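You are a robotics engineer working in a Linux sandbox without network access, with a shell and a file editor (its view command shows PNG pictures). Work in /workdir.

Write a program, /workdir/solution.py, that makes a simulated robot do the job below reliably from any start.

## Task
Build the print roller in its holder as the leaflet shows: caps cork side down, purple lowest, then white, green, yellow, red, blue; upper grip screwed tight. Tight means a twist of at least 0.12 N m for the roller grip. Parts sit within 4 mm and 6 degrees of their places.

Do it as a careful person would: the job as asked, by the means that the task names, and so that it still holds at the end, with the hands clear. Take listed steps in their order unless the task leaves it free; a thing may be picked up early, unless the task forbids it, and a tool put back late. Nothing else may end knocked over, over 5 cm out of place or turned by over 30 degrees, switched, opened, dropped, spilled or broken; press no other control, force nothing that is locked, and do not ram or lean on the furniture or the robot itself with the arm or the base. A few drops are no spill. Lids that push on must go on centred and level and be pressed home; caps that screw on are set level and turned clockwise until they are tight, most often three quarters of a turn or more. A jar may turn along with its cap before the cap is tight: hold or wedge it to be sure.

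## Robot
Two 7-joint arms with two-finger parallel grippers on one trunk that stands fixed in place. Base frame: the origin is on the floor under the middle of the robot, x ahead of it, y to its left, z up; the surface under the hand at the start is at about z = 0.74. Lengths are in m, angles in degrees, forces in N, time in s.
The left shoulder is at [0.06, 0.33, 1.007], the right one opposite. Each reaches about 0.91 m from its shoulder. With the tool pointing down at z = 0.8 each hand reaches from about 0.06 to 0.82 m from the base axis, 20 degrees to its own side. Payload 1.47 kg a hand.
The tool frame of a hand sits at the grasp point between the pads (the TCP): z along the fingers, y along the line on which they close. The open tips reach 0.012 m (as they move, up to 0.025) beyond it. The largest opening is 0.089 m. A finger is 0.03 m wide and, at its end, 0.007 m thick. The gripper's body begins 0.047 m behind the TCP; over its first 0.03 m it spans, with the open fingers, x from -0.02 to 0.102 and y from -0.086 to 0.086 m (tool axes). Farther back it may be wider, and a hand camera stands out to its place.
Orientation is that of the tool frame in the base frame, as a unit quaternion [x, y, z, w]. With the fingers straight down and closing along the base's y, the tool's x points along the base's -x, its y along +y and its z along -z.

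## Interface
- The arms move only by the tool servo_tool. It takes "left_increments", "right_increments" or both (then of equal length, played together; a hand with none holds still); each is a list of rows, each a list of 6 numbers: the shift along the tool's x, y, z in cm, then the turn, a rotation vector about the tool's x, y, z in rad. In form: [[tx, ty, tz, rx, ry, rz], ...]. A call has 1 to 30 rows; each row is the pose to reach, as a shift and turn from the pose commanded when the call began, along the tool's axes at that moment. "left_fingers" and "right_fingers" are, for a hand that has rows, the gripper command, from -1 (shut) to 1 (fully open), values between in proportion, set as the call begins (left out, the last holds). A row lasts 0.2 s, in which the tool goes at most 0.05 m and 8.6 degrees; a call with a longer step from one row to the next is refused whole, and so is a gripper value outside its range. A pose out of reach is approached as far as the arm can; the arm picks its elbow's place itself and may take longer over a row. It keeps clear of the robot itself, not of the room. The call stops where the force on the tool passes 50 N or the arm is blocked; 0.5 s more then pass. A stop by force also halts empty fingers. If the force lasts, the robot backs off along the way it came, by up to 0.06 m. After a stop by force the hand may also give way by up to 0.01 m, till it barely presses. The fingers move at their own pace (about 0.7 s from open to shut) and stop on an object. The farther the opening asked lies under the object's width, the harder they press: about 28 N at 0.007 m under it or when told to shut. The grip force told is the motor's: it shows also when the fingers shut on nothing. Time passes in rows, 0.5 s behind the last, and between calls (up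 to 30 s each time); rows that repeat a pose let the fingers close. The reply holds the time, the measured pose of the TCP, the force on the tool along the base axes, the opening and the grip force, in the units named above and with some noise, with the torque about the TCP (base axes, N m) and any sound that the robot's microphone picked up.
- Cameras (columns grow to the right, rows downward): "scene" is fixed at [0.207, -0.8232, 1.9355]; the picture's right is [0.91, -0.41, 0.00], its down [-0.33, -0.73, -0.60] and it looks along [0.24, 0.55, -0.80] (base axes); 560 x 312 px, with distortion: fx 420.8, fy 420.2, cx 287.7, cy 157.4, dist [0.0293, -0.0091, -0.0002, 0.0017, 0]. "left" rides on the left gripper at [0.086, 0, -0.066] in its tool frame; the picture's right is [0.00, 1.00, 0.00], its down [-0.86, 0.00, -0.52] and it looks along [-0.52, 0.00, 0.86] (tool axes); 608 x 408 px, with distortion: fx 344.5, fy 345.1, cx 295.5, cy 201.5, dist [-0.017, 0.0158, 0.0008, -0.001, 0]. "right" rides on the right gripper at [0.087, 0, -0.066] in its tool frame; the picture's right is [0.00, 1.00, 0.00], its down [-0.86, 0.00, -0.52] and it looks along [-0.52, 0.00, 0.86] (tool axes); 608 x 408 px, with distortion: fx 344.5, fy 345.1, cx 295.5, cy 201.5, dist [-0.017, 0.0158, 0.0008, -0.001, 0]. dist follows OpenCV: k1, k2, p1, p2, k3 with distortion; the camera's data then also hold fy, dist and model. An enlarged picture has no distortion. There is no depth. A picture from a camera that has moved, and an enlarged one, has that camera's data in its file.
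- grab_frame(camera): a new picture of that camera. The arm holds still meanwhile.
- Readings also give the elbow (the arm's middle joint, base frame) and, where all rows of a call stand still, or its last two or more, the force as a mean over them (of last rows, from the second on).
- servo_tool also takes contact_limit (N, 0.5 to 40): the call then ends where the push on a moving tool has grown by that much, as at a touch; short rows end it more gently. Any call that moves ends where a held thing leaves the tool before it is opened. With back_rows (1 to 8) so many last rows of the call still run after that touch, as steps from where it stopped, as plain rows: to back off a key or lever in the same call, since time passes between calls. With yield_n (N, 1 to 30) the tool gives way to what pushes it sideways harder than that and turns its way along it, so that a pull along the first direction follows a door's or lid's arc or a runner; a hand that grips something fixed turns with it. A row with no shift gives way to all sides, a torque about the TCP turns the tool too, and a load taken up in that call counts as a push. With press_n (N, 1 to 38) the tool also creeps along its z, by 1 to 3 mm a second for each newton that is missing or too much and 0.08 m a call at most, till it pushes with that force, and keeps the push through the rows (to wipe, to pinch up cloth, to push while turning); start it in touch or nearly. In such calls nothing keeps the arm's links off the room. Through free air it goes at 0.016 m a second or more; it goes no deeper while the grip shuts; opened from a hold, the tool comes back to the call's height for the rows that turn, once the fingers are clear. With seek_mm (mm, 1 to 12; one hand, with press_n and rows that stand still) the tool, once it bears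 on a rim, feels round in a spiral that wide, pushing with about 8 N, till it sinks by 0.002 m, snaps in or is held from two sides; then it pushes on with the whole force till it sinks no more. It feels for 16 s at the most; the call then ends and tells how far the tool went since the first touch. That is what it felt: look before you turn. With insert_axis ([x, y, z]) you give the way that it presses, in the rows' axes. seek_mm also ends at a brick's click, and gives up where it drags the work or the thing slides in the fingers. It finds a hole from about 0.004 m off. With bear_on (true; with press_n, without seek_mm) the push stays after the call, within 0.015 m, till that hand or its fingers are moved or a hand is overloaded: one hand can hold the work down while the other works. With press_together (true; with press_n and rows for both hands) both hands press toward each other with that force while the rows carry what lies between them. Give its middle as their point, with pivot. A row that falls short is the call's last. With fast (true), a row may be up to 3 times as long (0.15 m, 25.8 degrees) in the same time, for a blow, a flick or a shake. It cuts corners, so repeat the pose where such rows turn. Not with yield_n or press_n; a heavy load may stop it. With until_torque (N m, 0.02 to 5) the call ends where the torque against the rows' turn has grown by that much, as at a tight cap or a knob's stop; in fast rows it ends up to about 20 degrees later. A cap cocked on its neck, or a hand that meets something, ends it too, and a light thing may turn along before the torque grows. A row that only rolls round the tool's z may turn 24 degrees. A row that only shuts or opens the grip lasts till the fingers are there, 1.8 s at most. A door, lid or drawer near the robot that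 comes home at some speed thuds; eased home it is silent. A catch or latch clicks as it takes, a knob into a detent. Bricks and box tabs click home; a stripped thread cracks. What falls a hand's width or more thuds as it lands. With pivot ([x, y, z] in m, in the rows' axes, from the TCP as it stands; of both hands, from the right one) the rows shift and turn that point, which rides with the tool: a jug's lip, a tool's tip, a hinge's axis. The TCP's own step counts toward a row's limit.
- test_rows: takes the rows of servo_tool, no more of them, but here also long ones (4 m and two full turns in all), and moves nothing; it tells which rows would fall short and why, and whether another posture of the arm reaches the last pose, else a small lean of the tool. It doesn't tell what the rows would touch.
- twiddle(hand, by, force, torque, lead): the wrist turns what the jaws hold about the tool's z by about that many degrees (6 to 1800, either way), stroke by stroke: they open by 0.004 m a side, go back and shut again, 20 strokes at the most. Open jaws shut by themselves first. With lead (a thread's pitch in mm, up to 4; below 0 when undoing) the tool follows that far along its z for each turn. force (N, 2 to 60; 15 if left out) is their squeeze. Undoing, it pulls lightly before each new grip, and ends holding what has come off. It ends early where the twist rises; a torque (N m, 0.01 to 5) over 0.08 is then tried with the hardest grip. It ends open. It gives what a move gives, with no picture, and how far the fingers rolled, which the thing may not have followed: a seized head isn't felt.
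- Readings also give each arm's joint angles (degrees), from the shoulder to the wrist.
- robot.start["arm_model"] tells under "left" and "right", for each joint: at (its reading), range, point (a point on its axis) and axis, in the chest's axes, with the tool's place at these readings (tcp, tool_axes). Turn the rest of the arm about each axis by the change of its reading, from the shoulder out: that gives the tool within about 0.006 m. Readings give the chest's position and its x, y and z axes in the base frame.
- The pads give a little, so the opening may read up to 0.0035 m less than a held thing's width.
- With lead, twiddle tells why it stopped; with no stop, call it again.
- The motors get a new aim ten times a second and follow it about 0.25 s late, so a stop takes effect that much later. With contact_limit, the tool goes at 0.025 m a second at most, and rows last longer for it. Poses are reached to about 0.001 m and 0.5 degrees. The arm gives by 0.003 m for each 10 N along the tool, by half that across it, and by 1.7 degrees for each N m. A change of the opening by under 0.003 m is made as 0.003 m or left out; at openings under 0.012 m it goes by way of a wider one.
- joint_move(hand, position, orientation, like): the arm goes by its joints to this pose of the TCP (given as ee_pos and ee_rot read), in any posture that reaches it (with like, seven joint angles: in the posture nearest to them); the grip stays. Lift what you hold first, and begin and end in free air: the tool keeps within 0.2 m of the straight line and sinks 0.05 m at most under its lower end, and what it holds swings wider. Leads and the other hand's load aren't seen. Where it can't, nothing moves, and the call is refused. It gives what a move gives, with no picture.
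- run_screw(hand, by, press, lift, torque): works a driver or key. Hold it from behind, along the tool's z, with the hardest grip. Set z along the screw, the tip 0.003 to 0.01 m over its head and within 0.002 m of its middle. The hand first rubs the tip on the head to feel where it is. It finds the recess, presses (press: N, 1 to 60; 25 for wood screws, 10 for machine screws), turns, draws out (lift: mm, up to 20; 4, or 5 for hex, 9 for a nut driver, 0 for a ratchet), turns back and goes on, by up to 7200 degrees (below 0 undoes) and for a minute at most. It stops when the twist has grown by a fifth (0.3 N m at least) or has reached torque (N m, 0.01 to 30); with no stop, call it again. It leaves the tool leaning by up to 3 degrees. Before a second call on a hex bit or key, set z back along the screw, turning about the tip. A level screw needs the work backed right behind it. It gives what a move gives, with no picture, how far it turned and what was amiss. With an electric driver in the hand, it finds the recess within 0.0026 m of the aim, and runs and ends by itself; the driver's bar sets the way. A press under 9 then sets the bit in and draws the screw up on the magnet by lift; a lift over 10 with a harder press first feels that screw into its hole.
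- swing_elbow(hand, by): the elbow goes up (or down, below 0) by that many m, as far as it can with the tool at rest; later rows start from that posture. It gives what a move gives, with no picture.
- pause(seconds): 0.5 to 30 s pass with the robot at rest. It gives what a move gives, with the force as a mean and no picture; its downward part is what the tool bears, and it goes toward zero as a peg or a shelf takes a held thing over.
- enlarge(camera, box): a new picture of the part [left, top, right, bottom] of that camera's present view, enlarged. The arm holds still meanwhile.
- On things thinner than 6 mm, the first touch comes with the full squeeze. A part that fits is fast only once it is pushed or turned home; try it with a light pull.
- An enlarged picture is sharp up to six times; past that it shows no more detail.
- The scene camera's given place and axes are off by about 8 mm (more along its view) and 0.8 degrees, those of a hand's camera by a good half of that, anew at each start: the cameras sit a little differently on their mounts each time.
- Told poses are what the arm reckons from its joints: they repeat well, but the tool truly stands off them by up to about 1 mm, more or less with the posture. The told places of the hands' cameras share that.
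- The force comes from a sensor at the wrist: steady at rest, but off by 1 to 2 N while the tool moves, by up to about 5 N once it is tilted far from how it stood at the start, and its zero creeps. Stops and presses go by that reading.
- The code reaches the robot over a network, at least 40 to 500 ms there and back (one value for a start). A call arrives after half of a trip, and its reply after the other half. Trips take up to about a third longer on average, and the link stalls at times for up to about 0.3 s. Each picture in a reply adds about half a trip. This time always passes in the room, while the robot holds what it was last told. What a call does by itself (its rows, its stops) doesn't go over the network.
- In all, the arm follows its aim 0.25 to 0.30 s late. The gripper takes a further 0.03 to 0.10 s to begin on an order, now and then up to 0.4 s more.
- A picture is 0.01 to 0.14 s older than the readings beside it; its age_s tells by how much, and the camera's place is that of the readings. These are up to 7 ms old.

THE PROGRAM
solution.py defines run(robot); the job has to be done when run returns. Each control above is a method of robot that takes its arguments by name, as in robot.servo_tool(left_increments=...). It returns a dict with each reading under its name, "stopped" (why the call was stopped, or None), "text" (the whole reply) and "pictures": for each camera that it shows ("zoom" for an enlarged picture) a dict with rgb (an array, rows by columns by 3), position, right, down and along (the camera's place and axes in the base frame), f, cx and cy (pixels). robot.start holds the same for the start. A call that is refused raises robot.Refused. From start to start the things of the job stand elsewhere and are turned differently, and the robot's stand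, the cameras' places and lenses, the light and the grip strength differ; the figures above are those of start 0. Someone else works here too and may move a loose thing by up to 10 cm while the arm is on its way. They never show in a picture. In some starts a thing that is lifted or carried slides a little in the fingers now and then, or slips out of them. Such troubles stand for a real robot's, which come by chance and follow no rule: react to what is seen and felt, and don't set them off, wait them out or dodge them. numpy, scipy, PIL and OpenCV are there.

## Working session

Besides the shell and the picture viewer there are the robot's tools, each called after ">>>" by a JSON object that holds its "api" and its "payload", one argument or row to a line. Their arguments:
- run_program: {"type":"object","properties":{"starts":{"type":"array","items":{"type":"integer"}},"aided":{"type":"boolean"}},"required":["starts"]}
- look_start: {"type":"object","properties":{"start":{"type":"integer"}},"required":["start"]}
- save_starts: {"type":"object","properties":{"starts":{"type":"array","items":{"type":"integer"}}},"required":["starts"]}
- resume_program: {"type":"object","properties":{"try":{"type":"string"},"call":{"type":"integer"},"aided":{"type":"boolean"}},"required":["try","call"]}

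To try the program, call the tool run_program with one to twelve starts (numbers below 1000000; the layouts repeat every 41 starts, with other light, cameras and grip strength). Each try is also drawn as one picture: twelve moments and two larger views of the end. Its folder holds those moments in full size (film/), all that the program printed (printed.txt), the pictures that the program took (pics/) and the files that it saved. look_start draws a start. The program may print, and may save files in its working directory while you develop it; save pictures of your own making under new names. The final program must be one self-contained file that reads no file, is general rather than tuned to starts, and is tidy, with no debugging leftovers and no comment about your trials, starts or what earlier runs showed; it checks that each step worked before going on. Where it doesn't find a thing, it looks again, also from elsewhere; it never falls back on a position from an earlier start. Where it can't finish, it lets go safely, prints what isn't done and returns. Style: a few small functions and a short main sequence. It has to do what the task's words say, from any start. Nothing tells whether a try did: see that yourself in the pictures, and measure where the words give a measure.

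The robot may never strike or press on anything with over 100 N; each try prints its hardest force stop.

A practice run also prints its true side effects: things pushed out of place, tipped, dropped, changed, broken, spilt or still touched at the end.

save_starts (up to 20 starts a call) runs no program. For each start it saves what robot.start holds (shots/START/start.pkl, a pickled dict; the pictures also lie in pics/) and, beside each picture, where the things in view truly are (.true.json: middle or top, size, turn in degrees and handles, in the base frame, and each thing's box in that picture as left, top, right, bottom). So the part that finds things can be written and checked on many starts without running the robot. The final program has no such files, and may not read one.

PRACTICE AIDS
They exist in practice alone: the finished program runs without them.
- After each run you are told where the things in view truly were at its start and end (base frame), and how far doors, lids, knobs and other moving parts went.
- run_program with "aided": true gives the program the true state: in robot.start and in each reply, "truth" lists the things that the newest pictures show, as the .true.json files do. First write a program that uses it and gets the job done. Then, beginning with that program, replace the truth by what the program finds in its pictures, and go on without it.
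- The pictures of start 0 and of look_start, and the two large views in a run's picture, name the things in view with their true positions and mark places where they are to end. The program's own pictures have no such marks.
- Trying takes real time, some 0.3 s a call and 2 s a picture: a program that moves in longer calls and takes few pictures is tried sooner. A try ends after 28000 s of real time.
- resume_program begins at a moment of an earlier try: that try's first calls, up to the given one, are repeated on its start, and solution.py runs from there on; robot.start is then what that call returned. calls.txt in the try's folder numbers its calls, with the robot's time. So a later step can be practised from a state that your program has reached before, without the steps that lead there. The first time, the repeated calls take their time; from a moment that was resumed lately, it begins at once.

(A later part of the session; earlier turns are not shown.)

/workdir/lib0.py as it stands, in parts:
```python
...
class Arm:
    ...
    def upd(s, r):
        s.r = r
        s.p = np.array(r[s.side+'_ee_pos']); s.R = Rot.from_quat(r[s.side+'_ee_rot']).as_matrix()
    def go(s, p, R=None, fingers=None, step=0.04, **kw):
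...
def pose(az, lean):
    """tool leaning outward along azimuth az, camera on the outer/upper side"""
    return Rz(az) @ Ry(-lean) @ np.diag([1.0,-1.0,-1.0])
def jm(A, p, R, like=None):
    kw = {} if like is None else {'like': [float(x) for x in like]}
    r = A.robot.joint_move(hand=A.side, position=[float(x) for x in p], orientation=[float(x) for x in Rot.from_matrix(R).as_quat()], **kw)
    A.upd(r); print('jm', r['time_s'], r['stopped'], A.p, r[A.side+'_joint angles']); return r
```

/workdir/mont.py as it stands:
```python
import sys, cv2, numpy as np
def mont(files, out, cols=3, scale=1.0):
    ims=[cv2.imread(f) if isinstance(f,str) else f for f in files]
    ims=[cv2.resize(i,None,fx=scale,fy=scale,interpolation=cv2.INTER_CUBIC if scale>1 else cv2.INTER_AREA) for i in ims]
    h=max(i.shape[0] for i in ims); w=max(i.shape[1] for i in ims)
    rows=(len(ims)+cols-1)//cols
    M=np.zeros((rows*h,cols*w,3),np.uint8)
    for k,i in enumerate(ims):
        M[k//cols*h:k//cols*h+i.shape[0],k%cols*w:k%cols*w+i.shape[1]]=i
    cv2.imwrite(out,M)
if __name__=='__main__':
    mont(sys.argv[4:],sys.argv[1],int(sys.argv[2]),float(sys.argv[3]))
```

View /workdir/v/a.png

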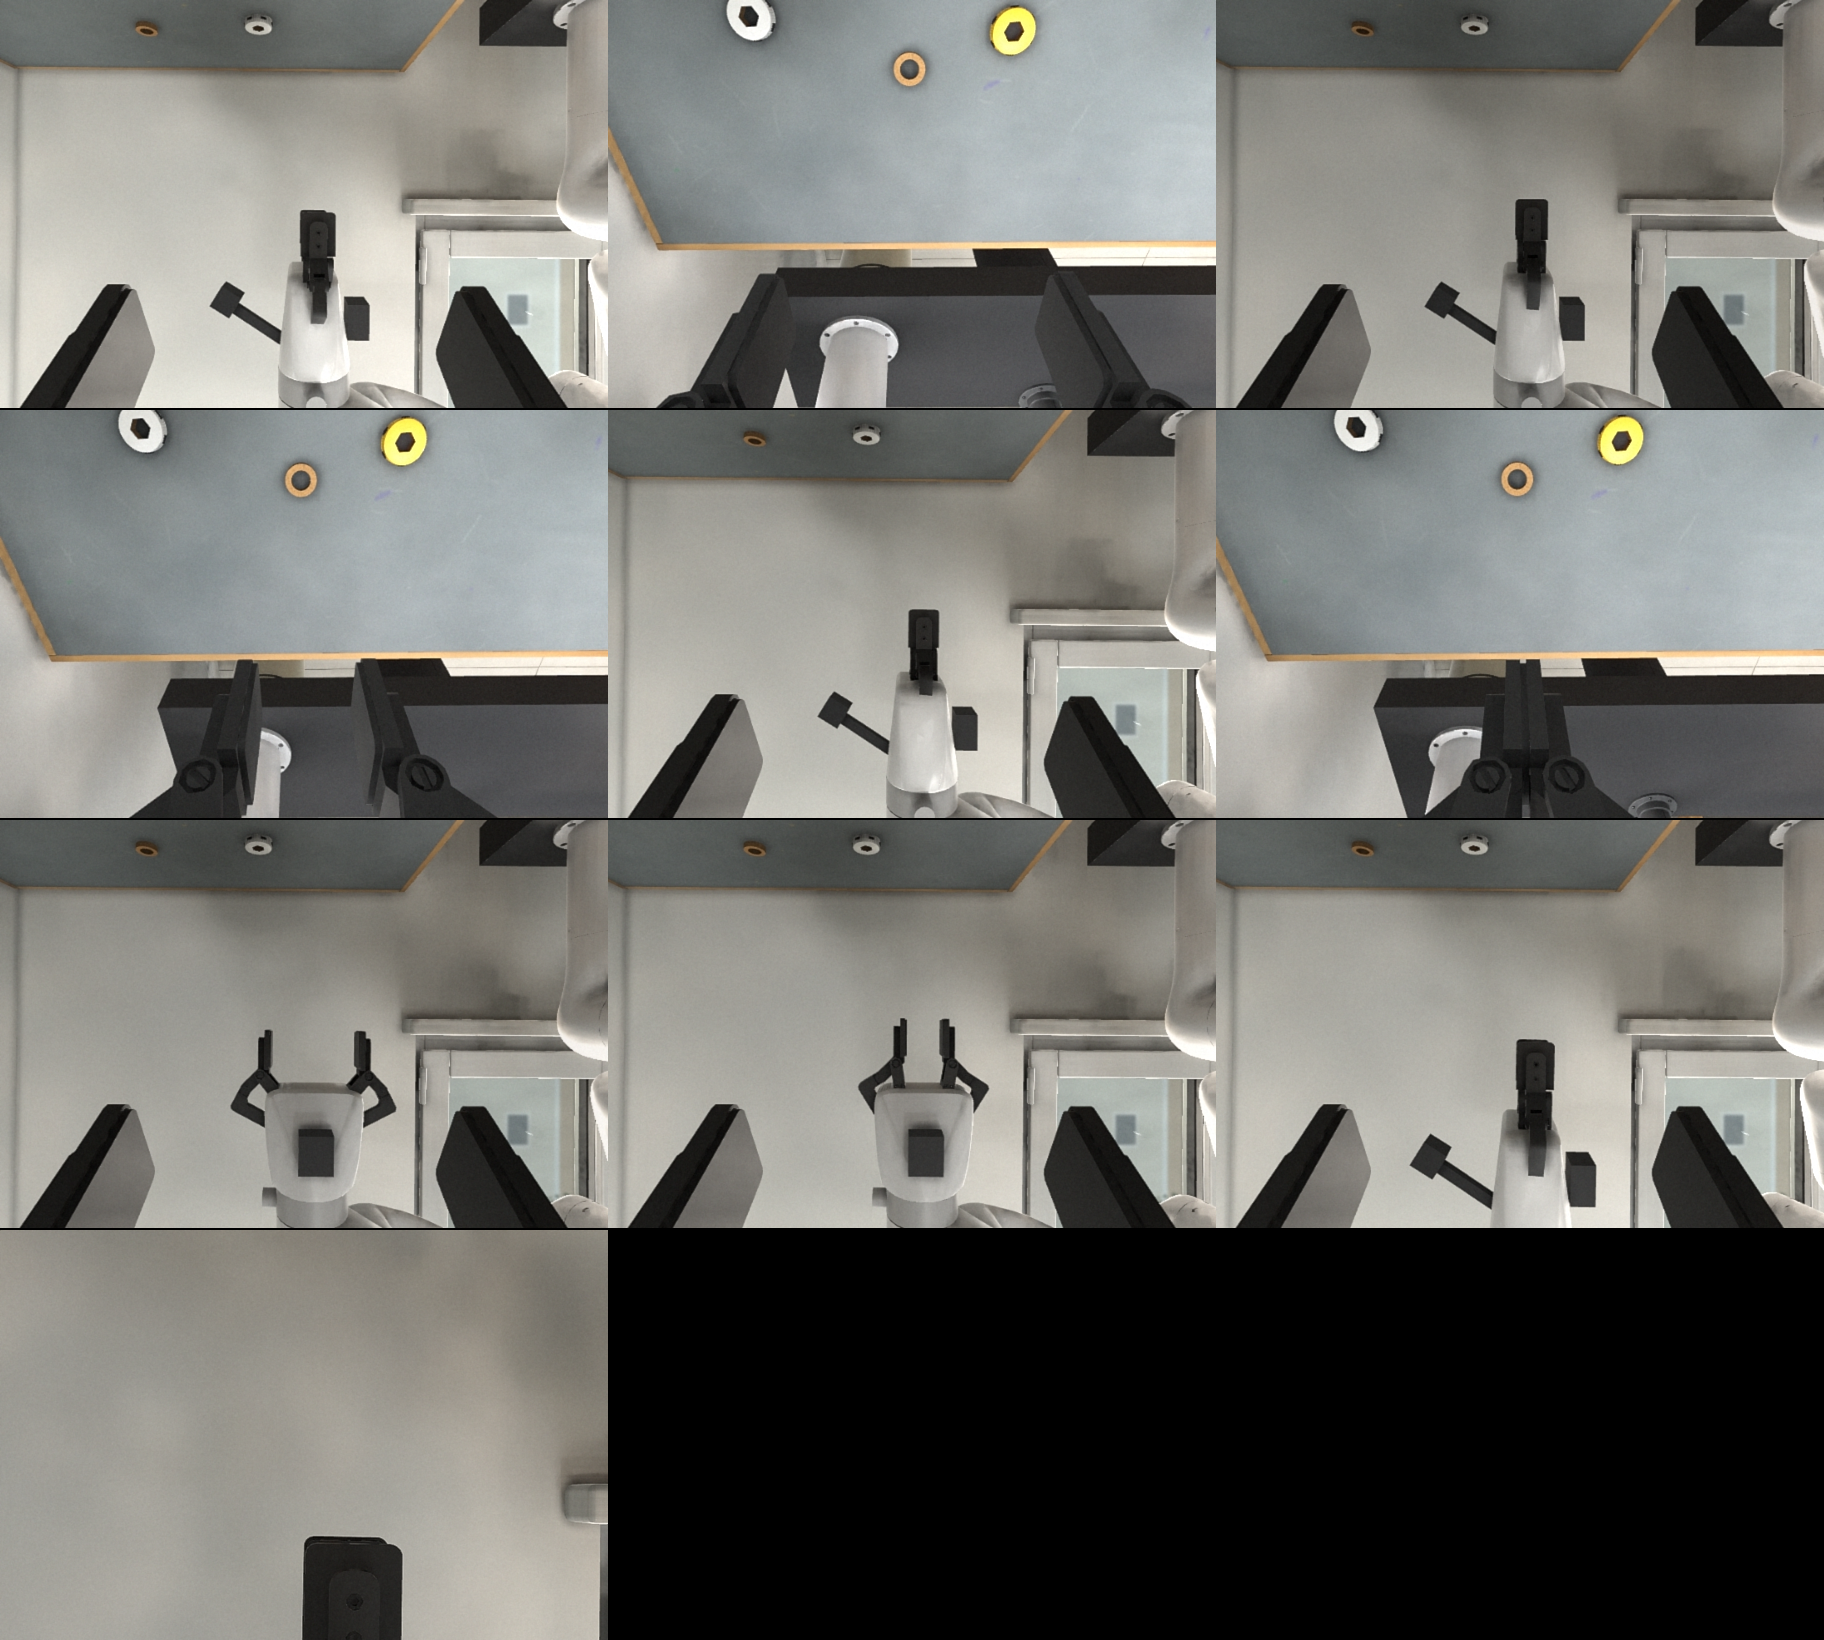

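```bash
cd /workdir; cat >> lib0.py <<'E'
import pickle
LOG=[]
def shoot(A, tag, P=None, half=None):
    if half is None:
        pic=A.robot.grab_frame(camera=A.side)['pictures'][A.side]
    else:
        R=A.R; cam=A.p+R@np.array([0.086,0,-0.066]); al=R@np.array([-0.5165,0,0.856]); dn=R@np.array([-0.856,0,-0.5165]); rt=R[:,1]
        d=np.array(P)-cam; z=d@al; u=295+345*(d@rt)/z; v=201+345*(d@dn)/z; h=min(200,max(34,half/z*345))
        u=np.clip(u,1.5*h+1,607-1.5*h); v=np.clip(v,h+1,407-h)
        pic=A.robot.enlarge(camera=A.side, box=[int(u-1.5*h),int(v-h),int(u+1.5*h),int(v+h)])['pictures']['zoom']
    LOG.append(dict(tag=tag,side=A.side,pic=pic,p=A.p.copy(),R=A.R.copy(),w=A.r[A.side+'_opening'],q=A.r[A.side+'_joint angles']))
    return pic
def dump(): pickle.dump(LOG,open('log.pkl','wb'))
def aim(A,P,az,lean,dist,off=-0.1,safe=None):
    R=pose(az,lean)
    al = np.array([-0.517,0,0.856]); dn = np.array([-0.856,0,-0.517])
    p = np.array(P) - R@(al+off*dn)*dist - R@np.array([0.086,0,-0.066])
    if safe:
        A.go([A.p[0],A.p[1],max(A.p[2],safe)]); A.go([p[0],p[1],max(p[2],safe)],R)
    A.go(p,R); A.go(p,R)
    e=np.linalg.norm(A.p-p)
    if e>0.003: print('short',P,az,lean,round(e,3))
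E
cat lib0.py > solution.py; cat >> solution.py <<'E'
def run(robot):
    L = Arm(robot, 'left'); Rr = Arm(robot, 'right')
    jm(L, [0.35,0.3,1.05], pose(0,20), [10,0,0,110,0,70,10])
    jm(Rr, [0.35,-0.3,1.05], pose(0,20), [10,0,0,110,0,70,10])
    H=[0.638,0.005,0.775]
    for A,s in ((L,-1),(Rr,1)):
        for az,lean,d,off in ((30,30,0.3,-0.1),(30,30,0.2,-0.2),(-20,30,0.2,-0.2),(80,30,0.2,-0.2),(30,5,0.2,-0.2),(30,60,0.2,-0.2),(30,30,0.3,-0.4)):
            aim(A,H,az*s,lean,d,off); shoot(A,'holder'); shoot(A,'holderz',H,0.05)
        if s==-1:
            for lean,az in ((30,-15),(10,-15),(55,-15),(40,-60),(40,30)):
                aim(A,[0.66,0.17,0.763],az,lean,0.24); shoot(A,'axle',[0.68,0.173,0.763],0.11); shoot(A,'handle',[0.62,0.165,0.763],0.045)
            aim(A,[0.77,0.186,0.763],-15,40,0.18); shoot(A,'tip',[0.78,0.186,0.763],0.02)
            for n,P in (('yellow',[0.514,0.152,0.75]),('ring',[0.48,0.249,0.745]),('white',[0.528,0.395,0.75]),('red',[0.68,0.29,0.75])):
                for lean in (10,45):
                    aim(A,P,-10,lean,0.18); shoot(A,n,P,0.028)
        else:
            for n,P in (('disc',[0.751,-0.023,0.745]),):
                for lean in (25,55):
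                    aim(A,P,20,lean,0.22); shoot(A,n,P,0.028)
            for n,P in (('violet',[0.608,-0.146,0.75]),('green',[0.711,-0.215,0.75]),('blue',[0.537,-0.362,0.75])):
                for lean in (15,45):
                    aim(A,P,10,lean,0.18); shoot(A,n,P,0.028)
            P=[0.614,-0.44,0.751]
            for az,lean in ((0,30),(70,70),(-70,70),(70,0),(-70,0)):
                aim(A,P,az,lean,0.25,safe=1.0); shoot(A,'grip',P,0.04)
            P=[0.74,-0.429,0.83]
            for az,lean in ((0,30),(0,60),(0,80),(-50,60)):
                aim(A,P,az,lean,0.24,safe=1.0); shoot(A,'core',[0.74,-0.429,0.81],0.07); shoot(A,'coretop',[0.74,-0.429,0.865],0.016)
        A.go([0.35,-0.3*s,1.05], pose(0,20))
    A=Rr
    A.go([0.6,-0.05,1.0],pose(30,30)); A.go([0.6,-0.05,1.0],pose(30,30))
    p0=A.p.copy()
    for ax in range(3):
        for st in (0.02,0.02,0.02,0.02,-0.02,-0.02,-0.02,-0.02):
            row=[0]*6; row[ax]=st
            A.upd(robot.servo_tool(right_increments=[row])); print(np.round(A.R.T@(A.p-p0)*1000,1),end=' ')
        print()
    dump()
E
```

```text
(no output)
```

>>> {"api": "run_program", "payload": {
  "starts": [0],
  "aided": true
}}

```text
start 0: the program ran to its end; ended at 221 s after 206 calls; force stops 0; side effects: none; picture: runs/006_start0/film.png
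truly, at the start (base frame, m): roller axle middle [0.689, 0.174, 0.763], turned -172.0 degrees; roller core middle [0.74, -0.429, 0.804], turned -24.0 degrees; violet print cap middle [0.608, -0.146, 0.746], turned 178.0 degrees; cork ring middle [0.585, -0.209, 0.744], turned -7.0 degrees; white print cap middle [0.528, 0.395, 0.746], turned -57.0 degrees; cork ring middle [0.702, 0.414, 0.744], turned 147.0 degrees; green print cap middle [0.711, -0.215, 0.746], turned 104.0 degrees; cork ring middle [0.801, -0.308, 0.744], turned 147.0 degrees; yellow print cap middle [0.514, 0.152, 0.746], turned -117.0 degrees; cork ring middle [0.48, 0.249, 0.744], turned 12.0 degrees; red print cap middle [0.68, 0.29, 0.746], turned 93.0 degrees; cork ring middle [0.807, -0.41, 0.744], turned -110.0 degrees; blue print cap middle [0.537, -0.362, 0.746], turned 179.0 degrees; end disc middle [0.751, -0.023, 0.744], turned -7.0 degrees; roller grip middle [0.614, -0.44, 0.751], turned -76.0 degrees; axle rest middle [0.669, 0.171, 0.749], turned -82.0 degrees
truly, at the end (base frame, m): roller axle middle [0.689, 0.174, 0.763], turned -172.0 degrees; roller core middle [0.74, -0.429, 0.804], turned -24.0 degrees; violet print cap middle [0.608, -0.146, 0.746], turned 178.0 degrees; cork ring middle [0.585, -0.209, 0.744], turned -7.0 degrees; white print cap middle [0.528, 0.395, 0.746], turned -57.0 degrees; cork ring middle [0.702, 0.414, 0.744], turned 147.0 degrees; green print cap middle [0.711, -0.215, 0.746], turned 104.0 degrees; cork ring middle [0.801, -0.308, 0.744], turned 147.0 degrees; yellow print cap middle [0.514, 0.152, 0.746], turned -117.0 degrees; cork ring middle [0.48, 0.249, 0.744], turned 12.0 degrees; red print cap middle [0.68, 0.29, 0.746], turned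 93.0 degrees; cork ring middle [0.807, -0.41, 0.744], turned -110.0 degrees; blue print cap middle [0.537, -0.362, 0.746], turned 179.0 degrees; end disc middle [0.751, -0.023, 0.744], turned -7.0 degrees; roller grip middle [0.614, -0.44, 0.751], turned -76.0 degrees; white bottle cap middle [0.609, -0.519, 0.746], turned 77.0 degrees
jm 4.0 None [0.3503 0.2996 1.0498] [8.4, -55.7, -0.4, 151.8, -3.3, 64.0, 9.0]
jm 7.6 None [ 0.3502 -0.3002  1.0496] [8.5, -55.8, -0.4, 151.9, -3.5, 64.0, 9.4]
short [0.66, 0.17, 0.763] 30 40 0.014
short [0.614, -0.44, 0.751] 70 0 0.101
short [0.614, -0.44, 0.751] -70 0 0.094
short [0.74, -0.429, 0.83] 0 30 0.066
short [0.74, -0.429, 0.83] 0 60 0.06
short [0.74, -0.429, 0.83] -50 60 0.124
[-0.   0.1 -0. ] [ 1.   0.1 -0.7] [ 0.9  0.1 -0.6] [ 0.9  0.1 -0.6] [ 0.9  0.1 -0.6] [ 0.9  0.1 -0.7] [ 0.9  0.1 -0.6] [ 0.9  0.1 -0.6] 
[ 0.9  0.1 -0.6] [ 0.9  0.1 -0.7] [ 0.9  0.1 -0.6] [ 0.9  0.1 -0.6] [ 0.9  0.1 -0.6] [ 0.9  0.1 -0.6] [ 0.9  0.1 -0.7] [ 0.9  0.1 -0.6] 
[-0.1  0.1  0.2] [-0.   0.1  0.1] [-0.   0.1  0.1] [-0.   0.1  0.1] [-0.   0.1  0.1] [-0.   0.1  0.1] [-0.   0.1  0.1] [-0.   0.1  0.1]
```

```bash
cd /workdir; ls runs; ls runs/006_start0
```

```text
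003_start0
004_start0
005_start0
006_start0
calls.txt
film
film.png
log.pkl
pics
printed.txt
solution.py
```

```bash
cd /workdir; cat > t2.py <<'E'
import pickle,numpy as np,cv2
from mont import mont
np.set_printoptions(precision=4,suppress=True,linewidth=160)
L=pickle.load(open('runs/006_start0/log.pkl','rb'))
ims=[]
for i,l in enumerate(L):
    pic=l['pic']; C=np.array([pic['right'],pic['down'],pic['along']]).T
    if l['tag'] in('holder','core','grip'): print(i,l['tag'],l['side'],l['R'].T@(pic['position']-l['p']),l['R'].T@C[:,2],(l['R'].T@C[:,0]),l['q'])
    im=pic['rgb'][:,:,::-1].copy(); cv2.putText(im,f"{i} {l['tag']}",(5,25),0,0.9,(0,255,255),2); ims.append((l['tag'],im))
mont([m for t,m in ims if t in('axle','handle','tip','grip')],'v/a.png',4,0.75)
mont([m for t,m in ims if t in('core','coretop','disc','white','red','violet','green','blue')],'v/b.png',4,0.75)
E
python3 t2.py
```

```text
0 holder left [ 0.0859  0.0014 -0.0653] [-0.5185 -0.0008  0.8551] [-0.0016  1.      0.0001] [19.7, 6.8, 9.6, 119.8, -1.2, 23.5, -0.2]
2 holder left [ 0.0862  0.0011 -0.0653] [-0.5181 -0.0014  0.8554] [-0.0017  0.9999  0.0005] [21.2, 15.2, 7.4, 127.6, -6.0, 7.5, 3.5]
4 holder left [ 0.0852  0.0008 -0.0656] [-0.5181 -0.0003  0.8553] [0.0006 1.     0.0009] [64.3, 27.5, -25.9, 105.6, -24.8, 37.7, 80.8]
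6 holder left [ 0.0863  0.001  -0.0651] [-0.5165  0.0004  0.8563] [ 0.0007  1.     -0.0001] [-23.8, 35.0, 47.1, 105.7, 4.3, 35.6, -68.3]
8 holder left [ 0.0861  0.001  -0.0652] [-0.5191  0.0006  0.8547] [ 0.0001  1.     -0.0008] [14.4, 33.2, 19.4, 85.6, -12.5, 58.3, 6.6]
10 holder left [ 0.0856  0.0011 -0.0657] [-0.5188  0.0013  0.8549] [-0.0007  0.9999 -0.0021] [51.1, 37.2, -25.4, 144.0, -8.2, -59.8, 17.5]
12 holder left [ 0.086   0.0011 -0.0652] [-0.5182  0.0005  0.8554] [ 0.0005  1.     -0.0003] [64.4, -11.9, -35.4, 137.8, -15.2, 22.7, 10.2]
33 holder right [ 0.0866  0.0002 -0.0668] [-0.5172 -0.0014  0.8559] [-0.0017  1.      0.0006] [19.9, 7.8, 10.4, 118.3, -3.2, 24.0, 2.3]
35 holder right [ 0.087   0.0005 -0.0668] [-0.5173 -0.001   0.8558] [-0.0018  1.      0.0001] [21.9, 16.1, 7.3, 126.3, -9.0, 7.8, 7.0]
37 holder right [ 0.0875 -0.0001 -0.0665] [-0.5177 -0.0014  0.8556] [-0.0006  1.      0.0013] [62.9, 28.1, -23.6, 104.1, -26.1, 38.5, 82.4]
39 holder right [ 0.0868  0.0003 -0.0665] [-0.5174 -0.0023  0.8558] [-0.0031  1.      0.0007] [-23.8, 36.3, 48.3, 104.9, 1.2, 35.5, -65.8]
41 holder right [ 0.0867  0.0001 -0.0668] [-0.5173 -0.002   0.8559] [0.0002 1.     0.0026] [14.6, 34.5, 20.7, 83.9, -13.7, 59.0, 7.8]
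43 holder right [ 0.0868  0.0008 -0.0666] [-0.5176 -0.001   0.8556] [-0.0007  1.      0.0008] [54.7, 37.9, -27.3, 143.2, -7.3, -58.7, 19.4]
45 holder right [ 0.0868  0.0007 -0.0666] [-0.5177 -0.0025  0.8556] [-0.0016  1.      0.002 ] [60.0, -10.2, -29.9, 137.0, -12.5, 22.2, 9.4]
55 grip right [ 0.0874  0.0002 -0.0664] [-0.5186 -0.0013  0.855 ] [-0.0021  1.      0.0002] [-25.6, -1.2, 14.5, 141.7, 29.9, 11.4, -38.8]
56 grip right [ 0.0868  0.0002 -0.0664] [-0.5167  0.0001  0.8562] [-0.0018  1.     -0.0012] [-44.5, 54.7, -5.3, 76.9, 59.8, 98.3, -139.7]
57 grip right [ 0.0871 -0.0006 -0.0662] [-0.5184  0.0017  0.8551] [ 0.0012  0.9999 -0.0013] [-120.0, -75.1, 132.2, 79.5, 155.7, -58.7, -58.8]
58 grip right [ 0.0864  0.0004 -0.0671] [-0.5175  0.      0.8558] [0.0007 1.     0.0004] [-166.7, -14.6, 172.7, 96.6, 153.6, -40.6, -176.4]
59 grip right [ 0.0869 -0.     -0.067 ] [-0.5172  0.0004  0.8559] [0.0011 1.     0.0002] [-174.8, -39.6, 164.2, 57.0, 176.4, -71.3, -154.3]
60 core right [ 0.0868  0.0003 -0.0668] [-0.5175  0.0006  0.8557] [ 0.0001  1.0001 -0.0005] [-174.8, -36.9, 165.3, 61.0, 175.9, -65.6, -159.1]
62 core right [ 0.087   0.0003 -0.0663] [-0.5186  0.0001  0.8551] [-0.0011  0.9999 -0.0008] [-175.9, -7.7, 167.8, 109.8, 174.7, -14.9, -174.6]
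64 core right [ 0.087  -0.0002 -0.067 ] [-0.5186  0.0007  0.855 ] [-0.0007  1.     -0.0013] [-143.5, -20.5, 129.5, 146.1, 164.4, 63.7, -159.2]
66 core right [ 0.0873  0.0004 -0.0663] [-0.5175 -0.0006  0.8556] [-0.0011  1.      0.    ] [-174.6, 5.4, 165.0, 137.9, 175.0, 29.5, -175.2]
```

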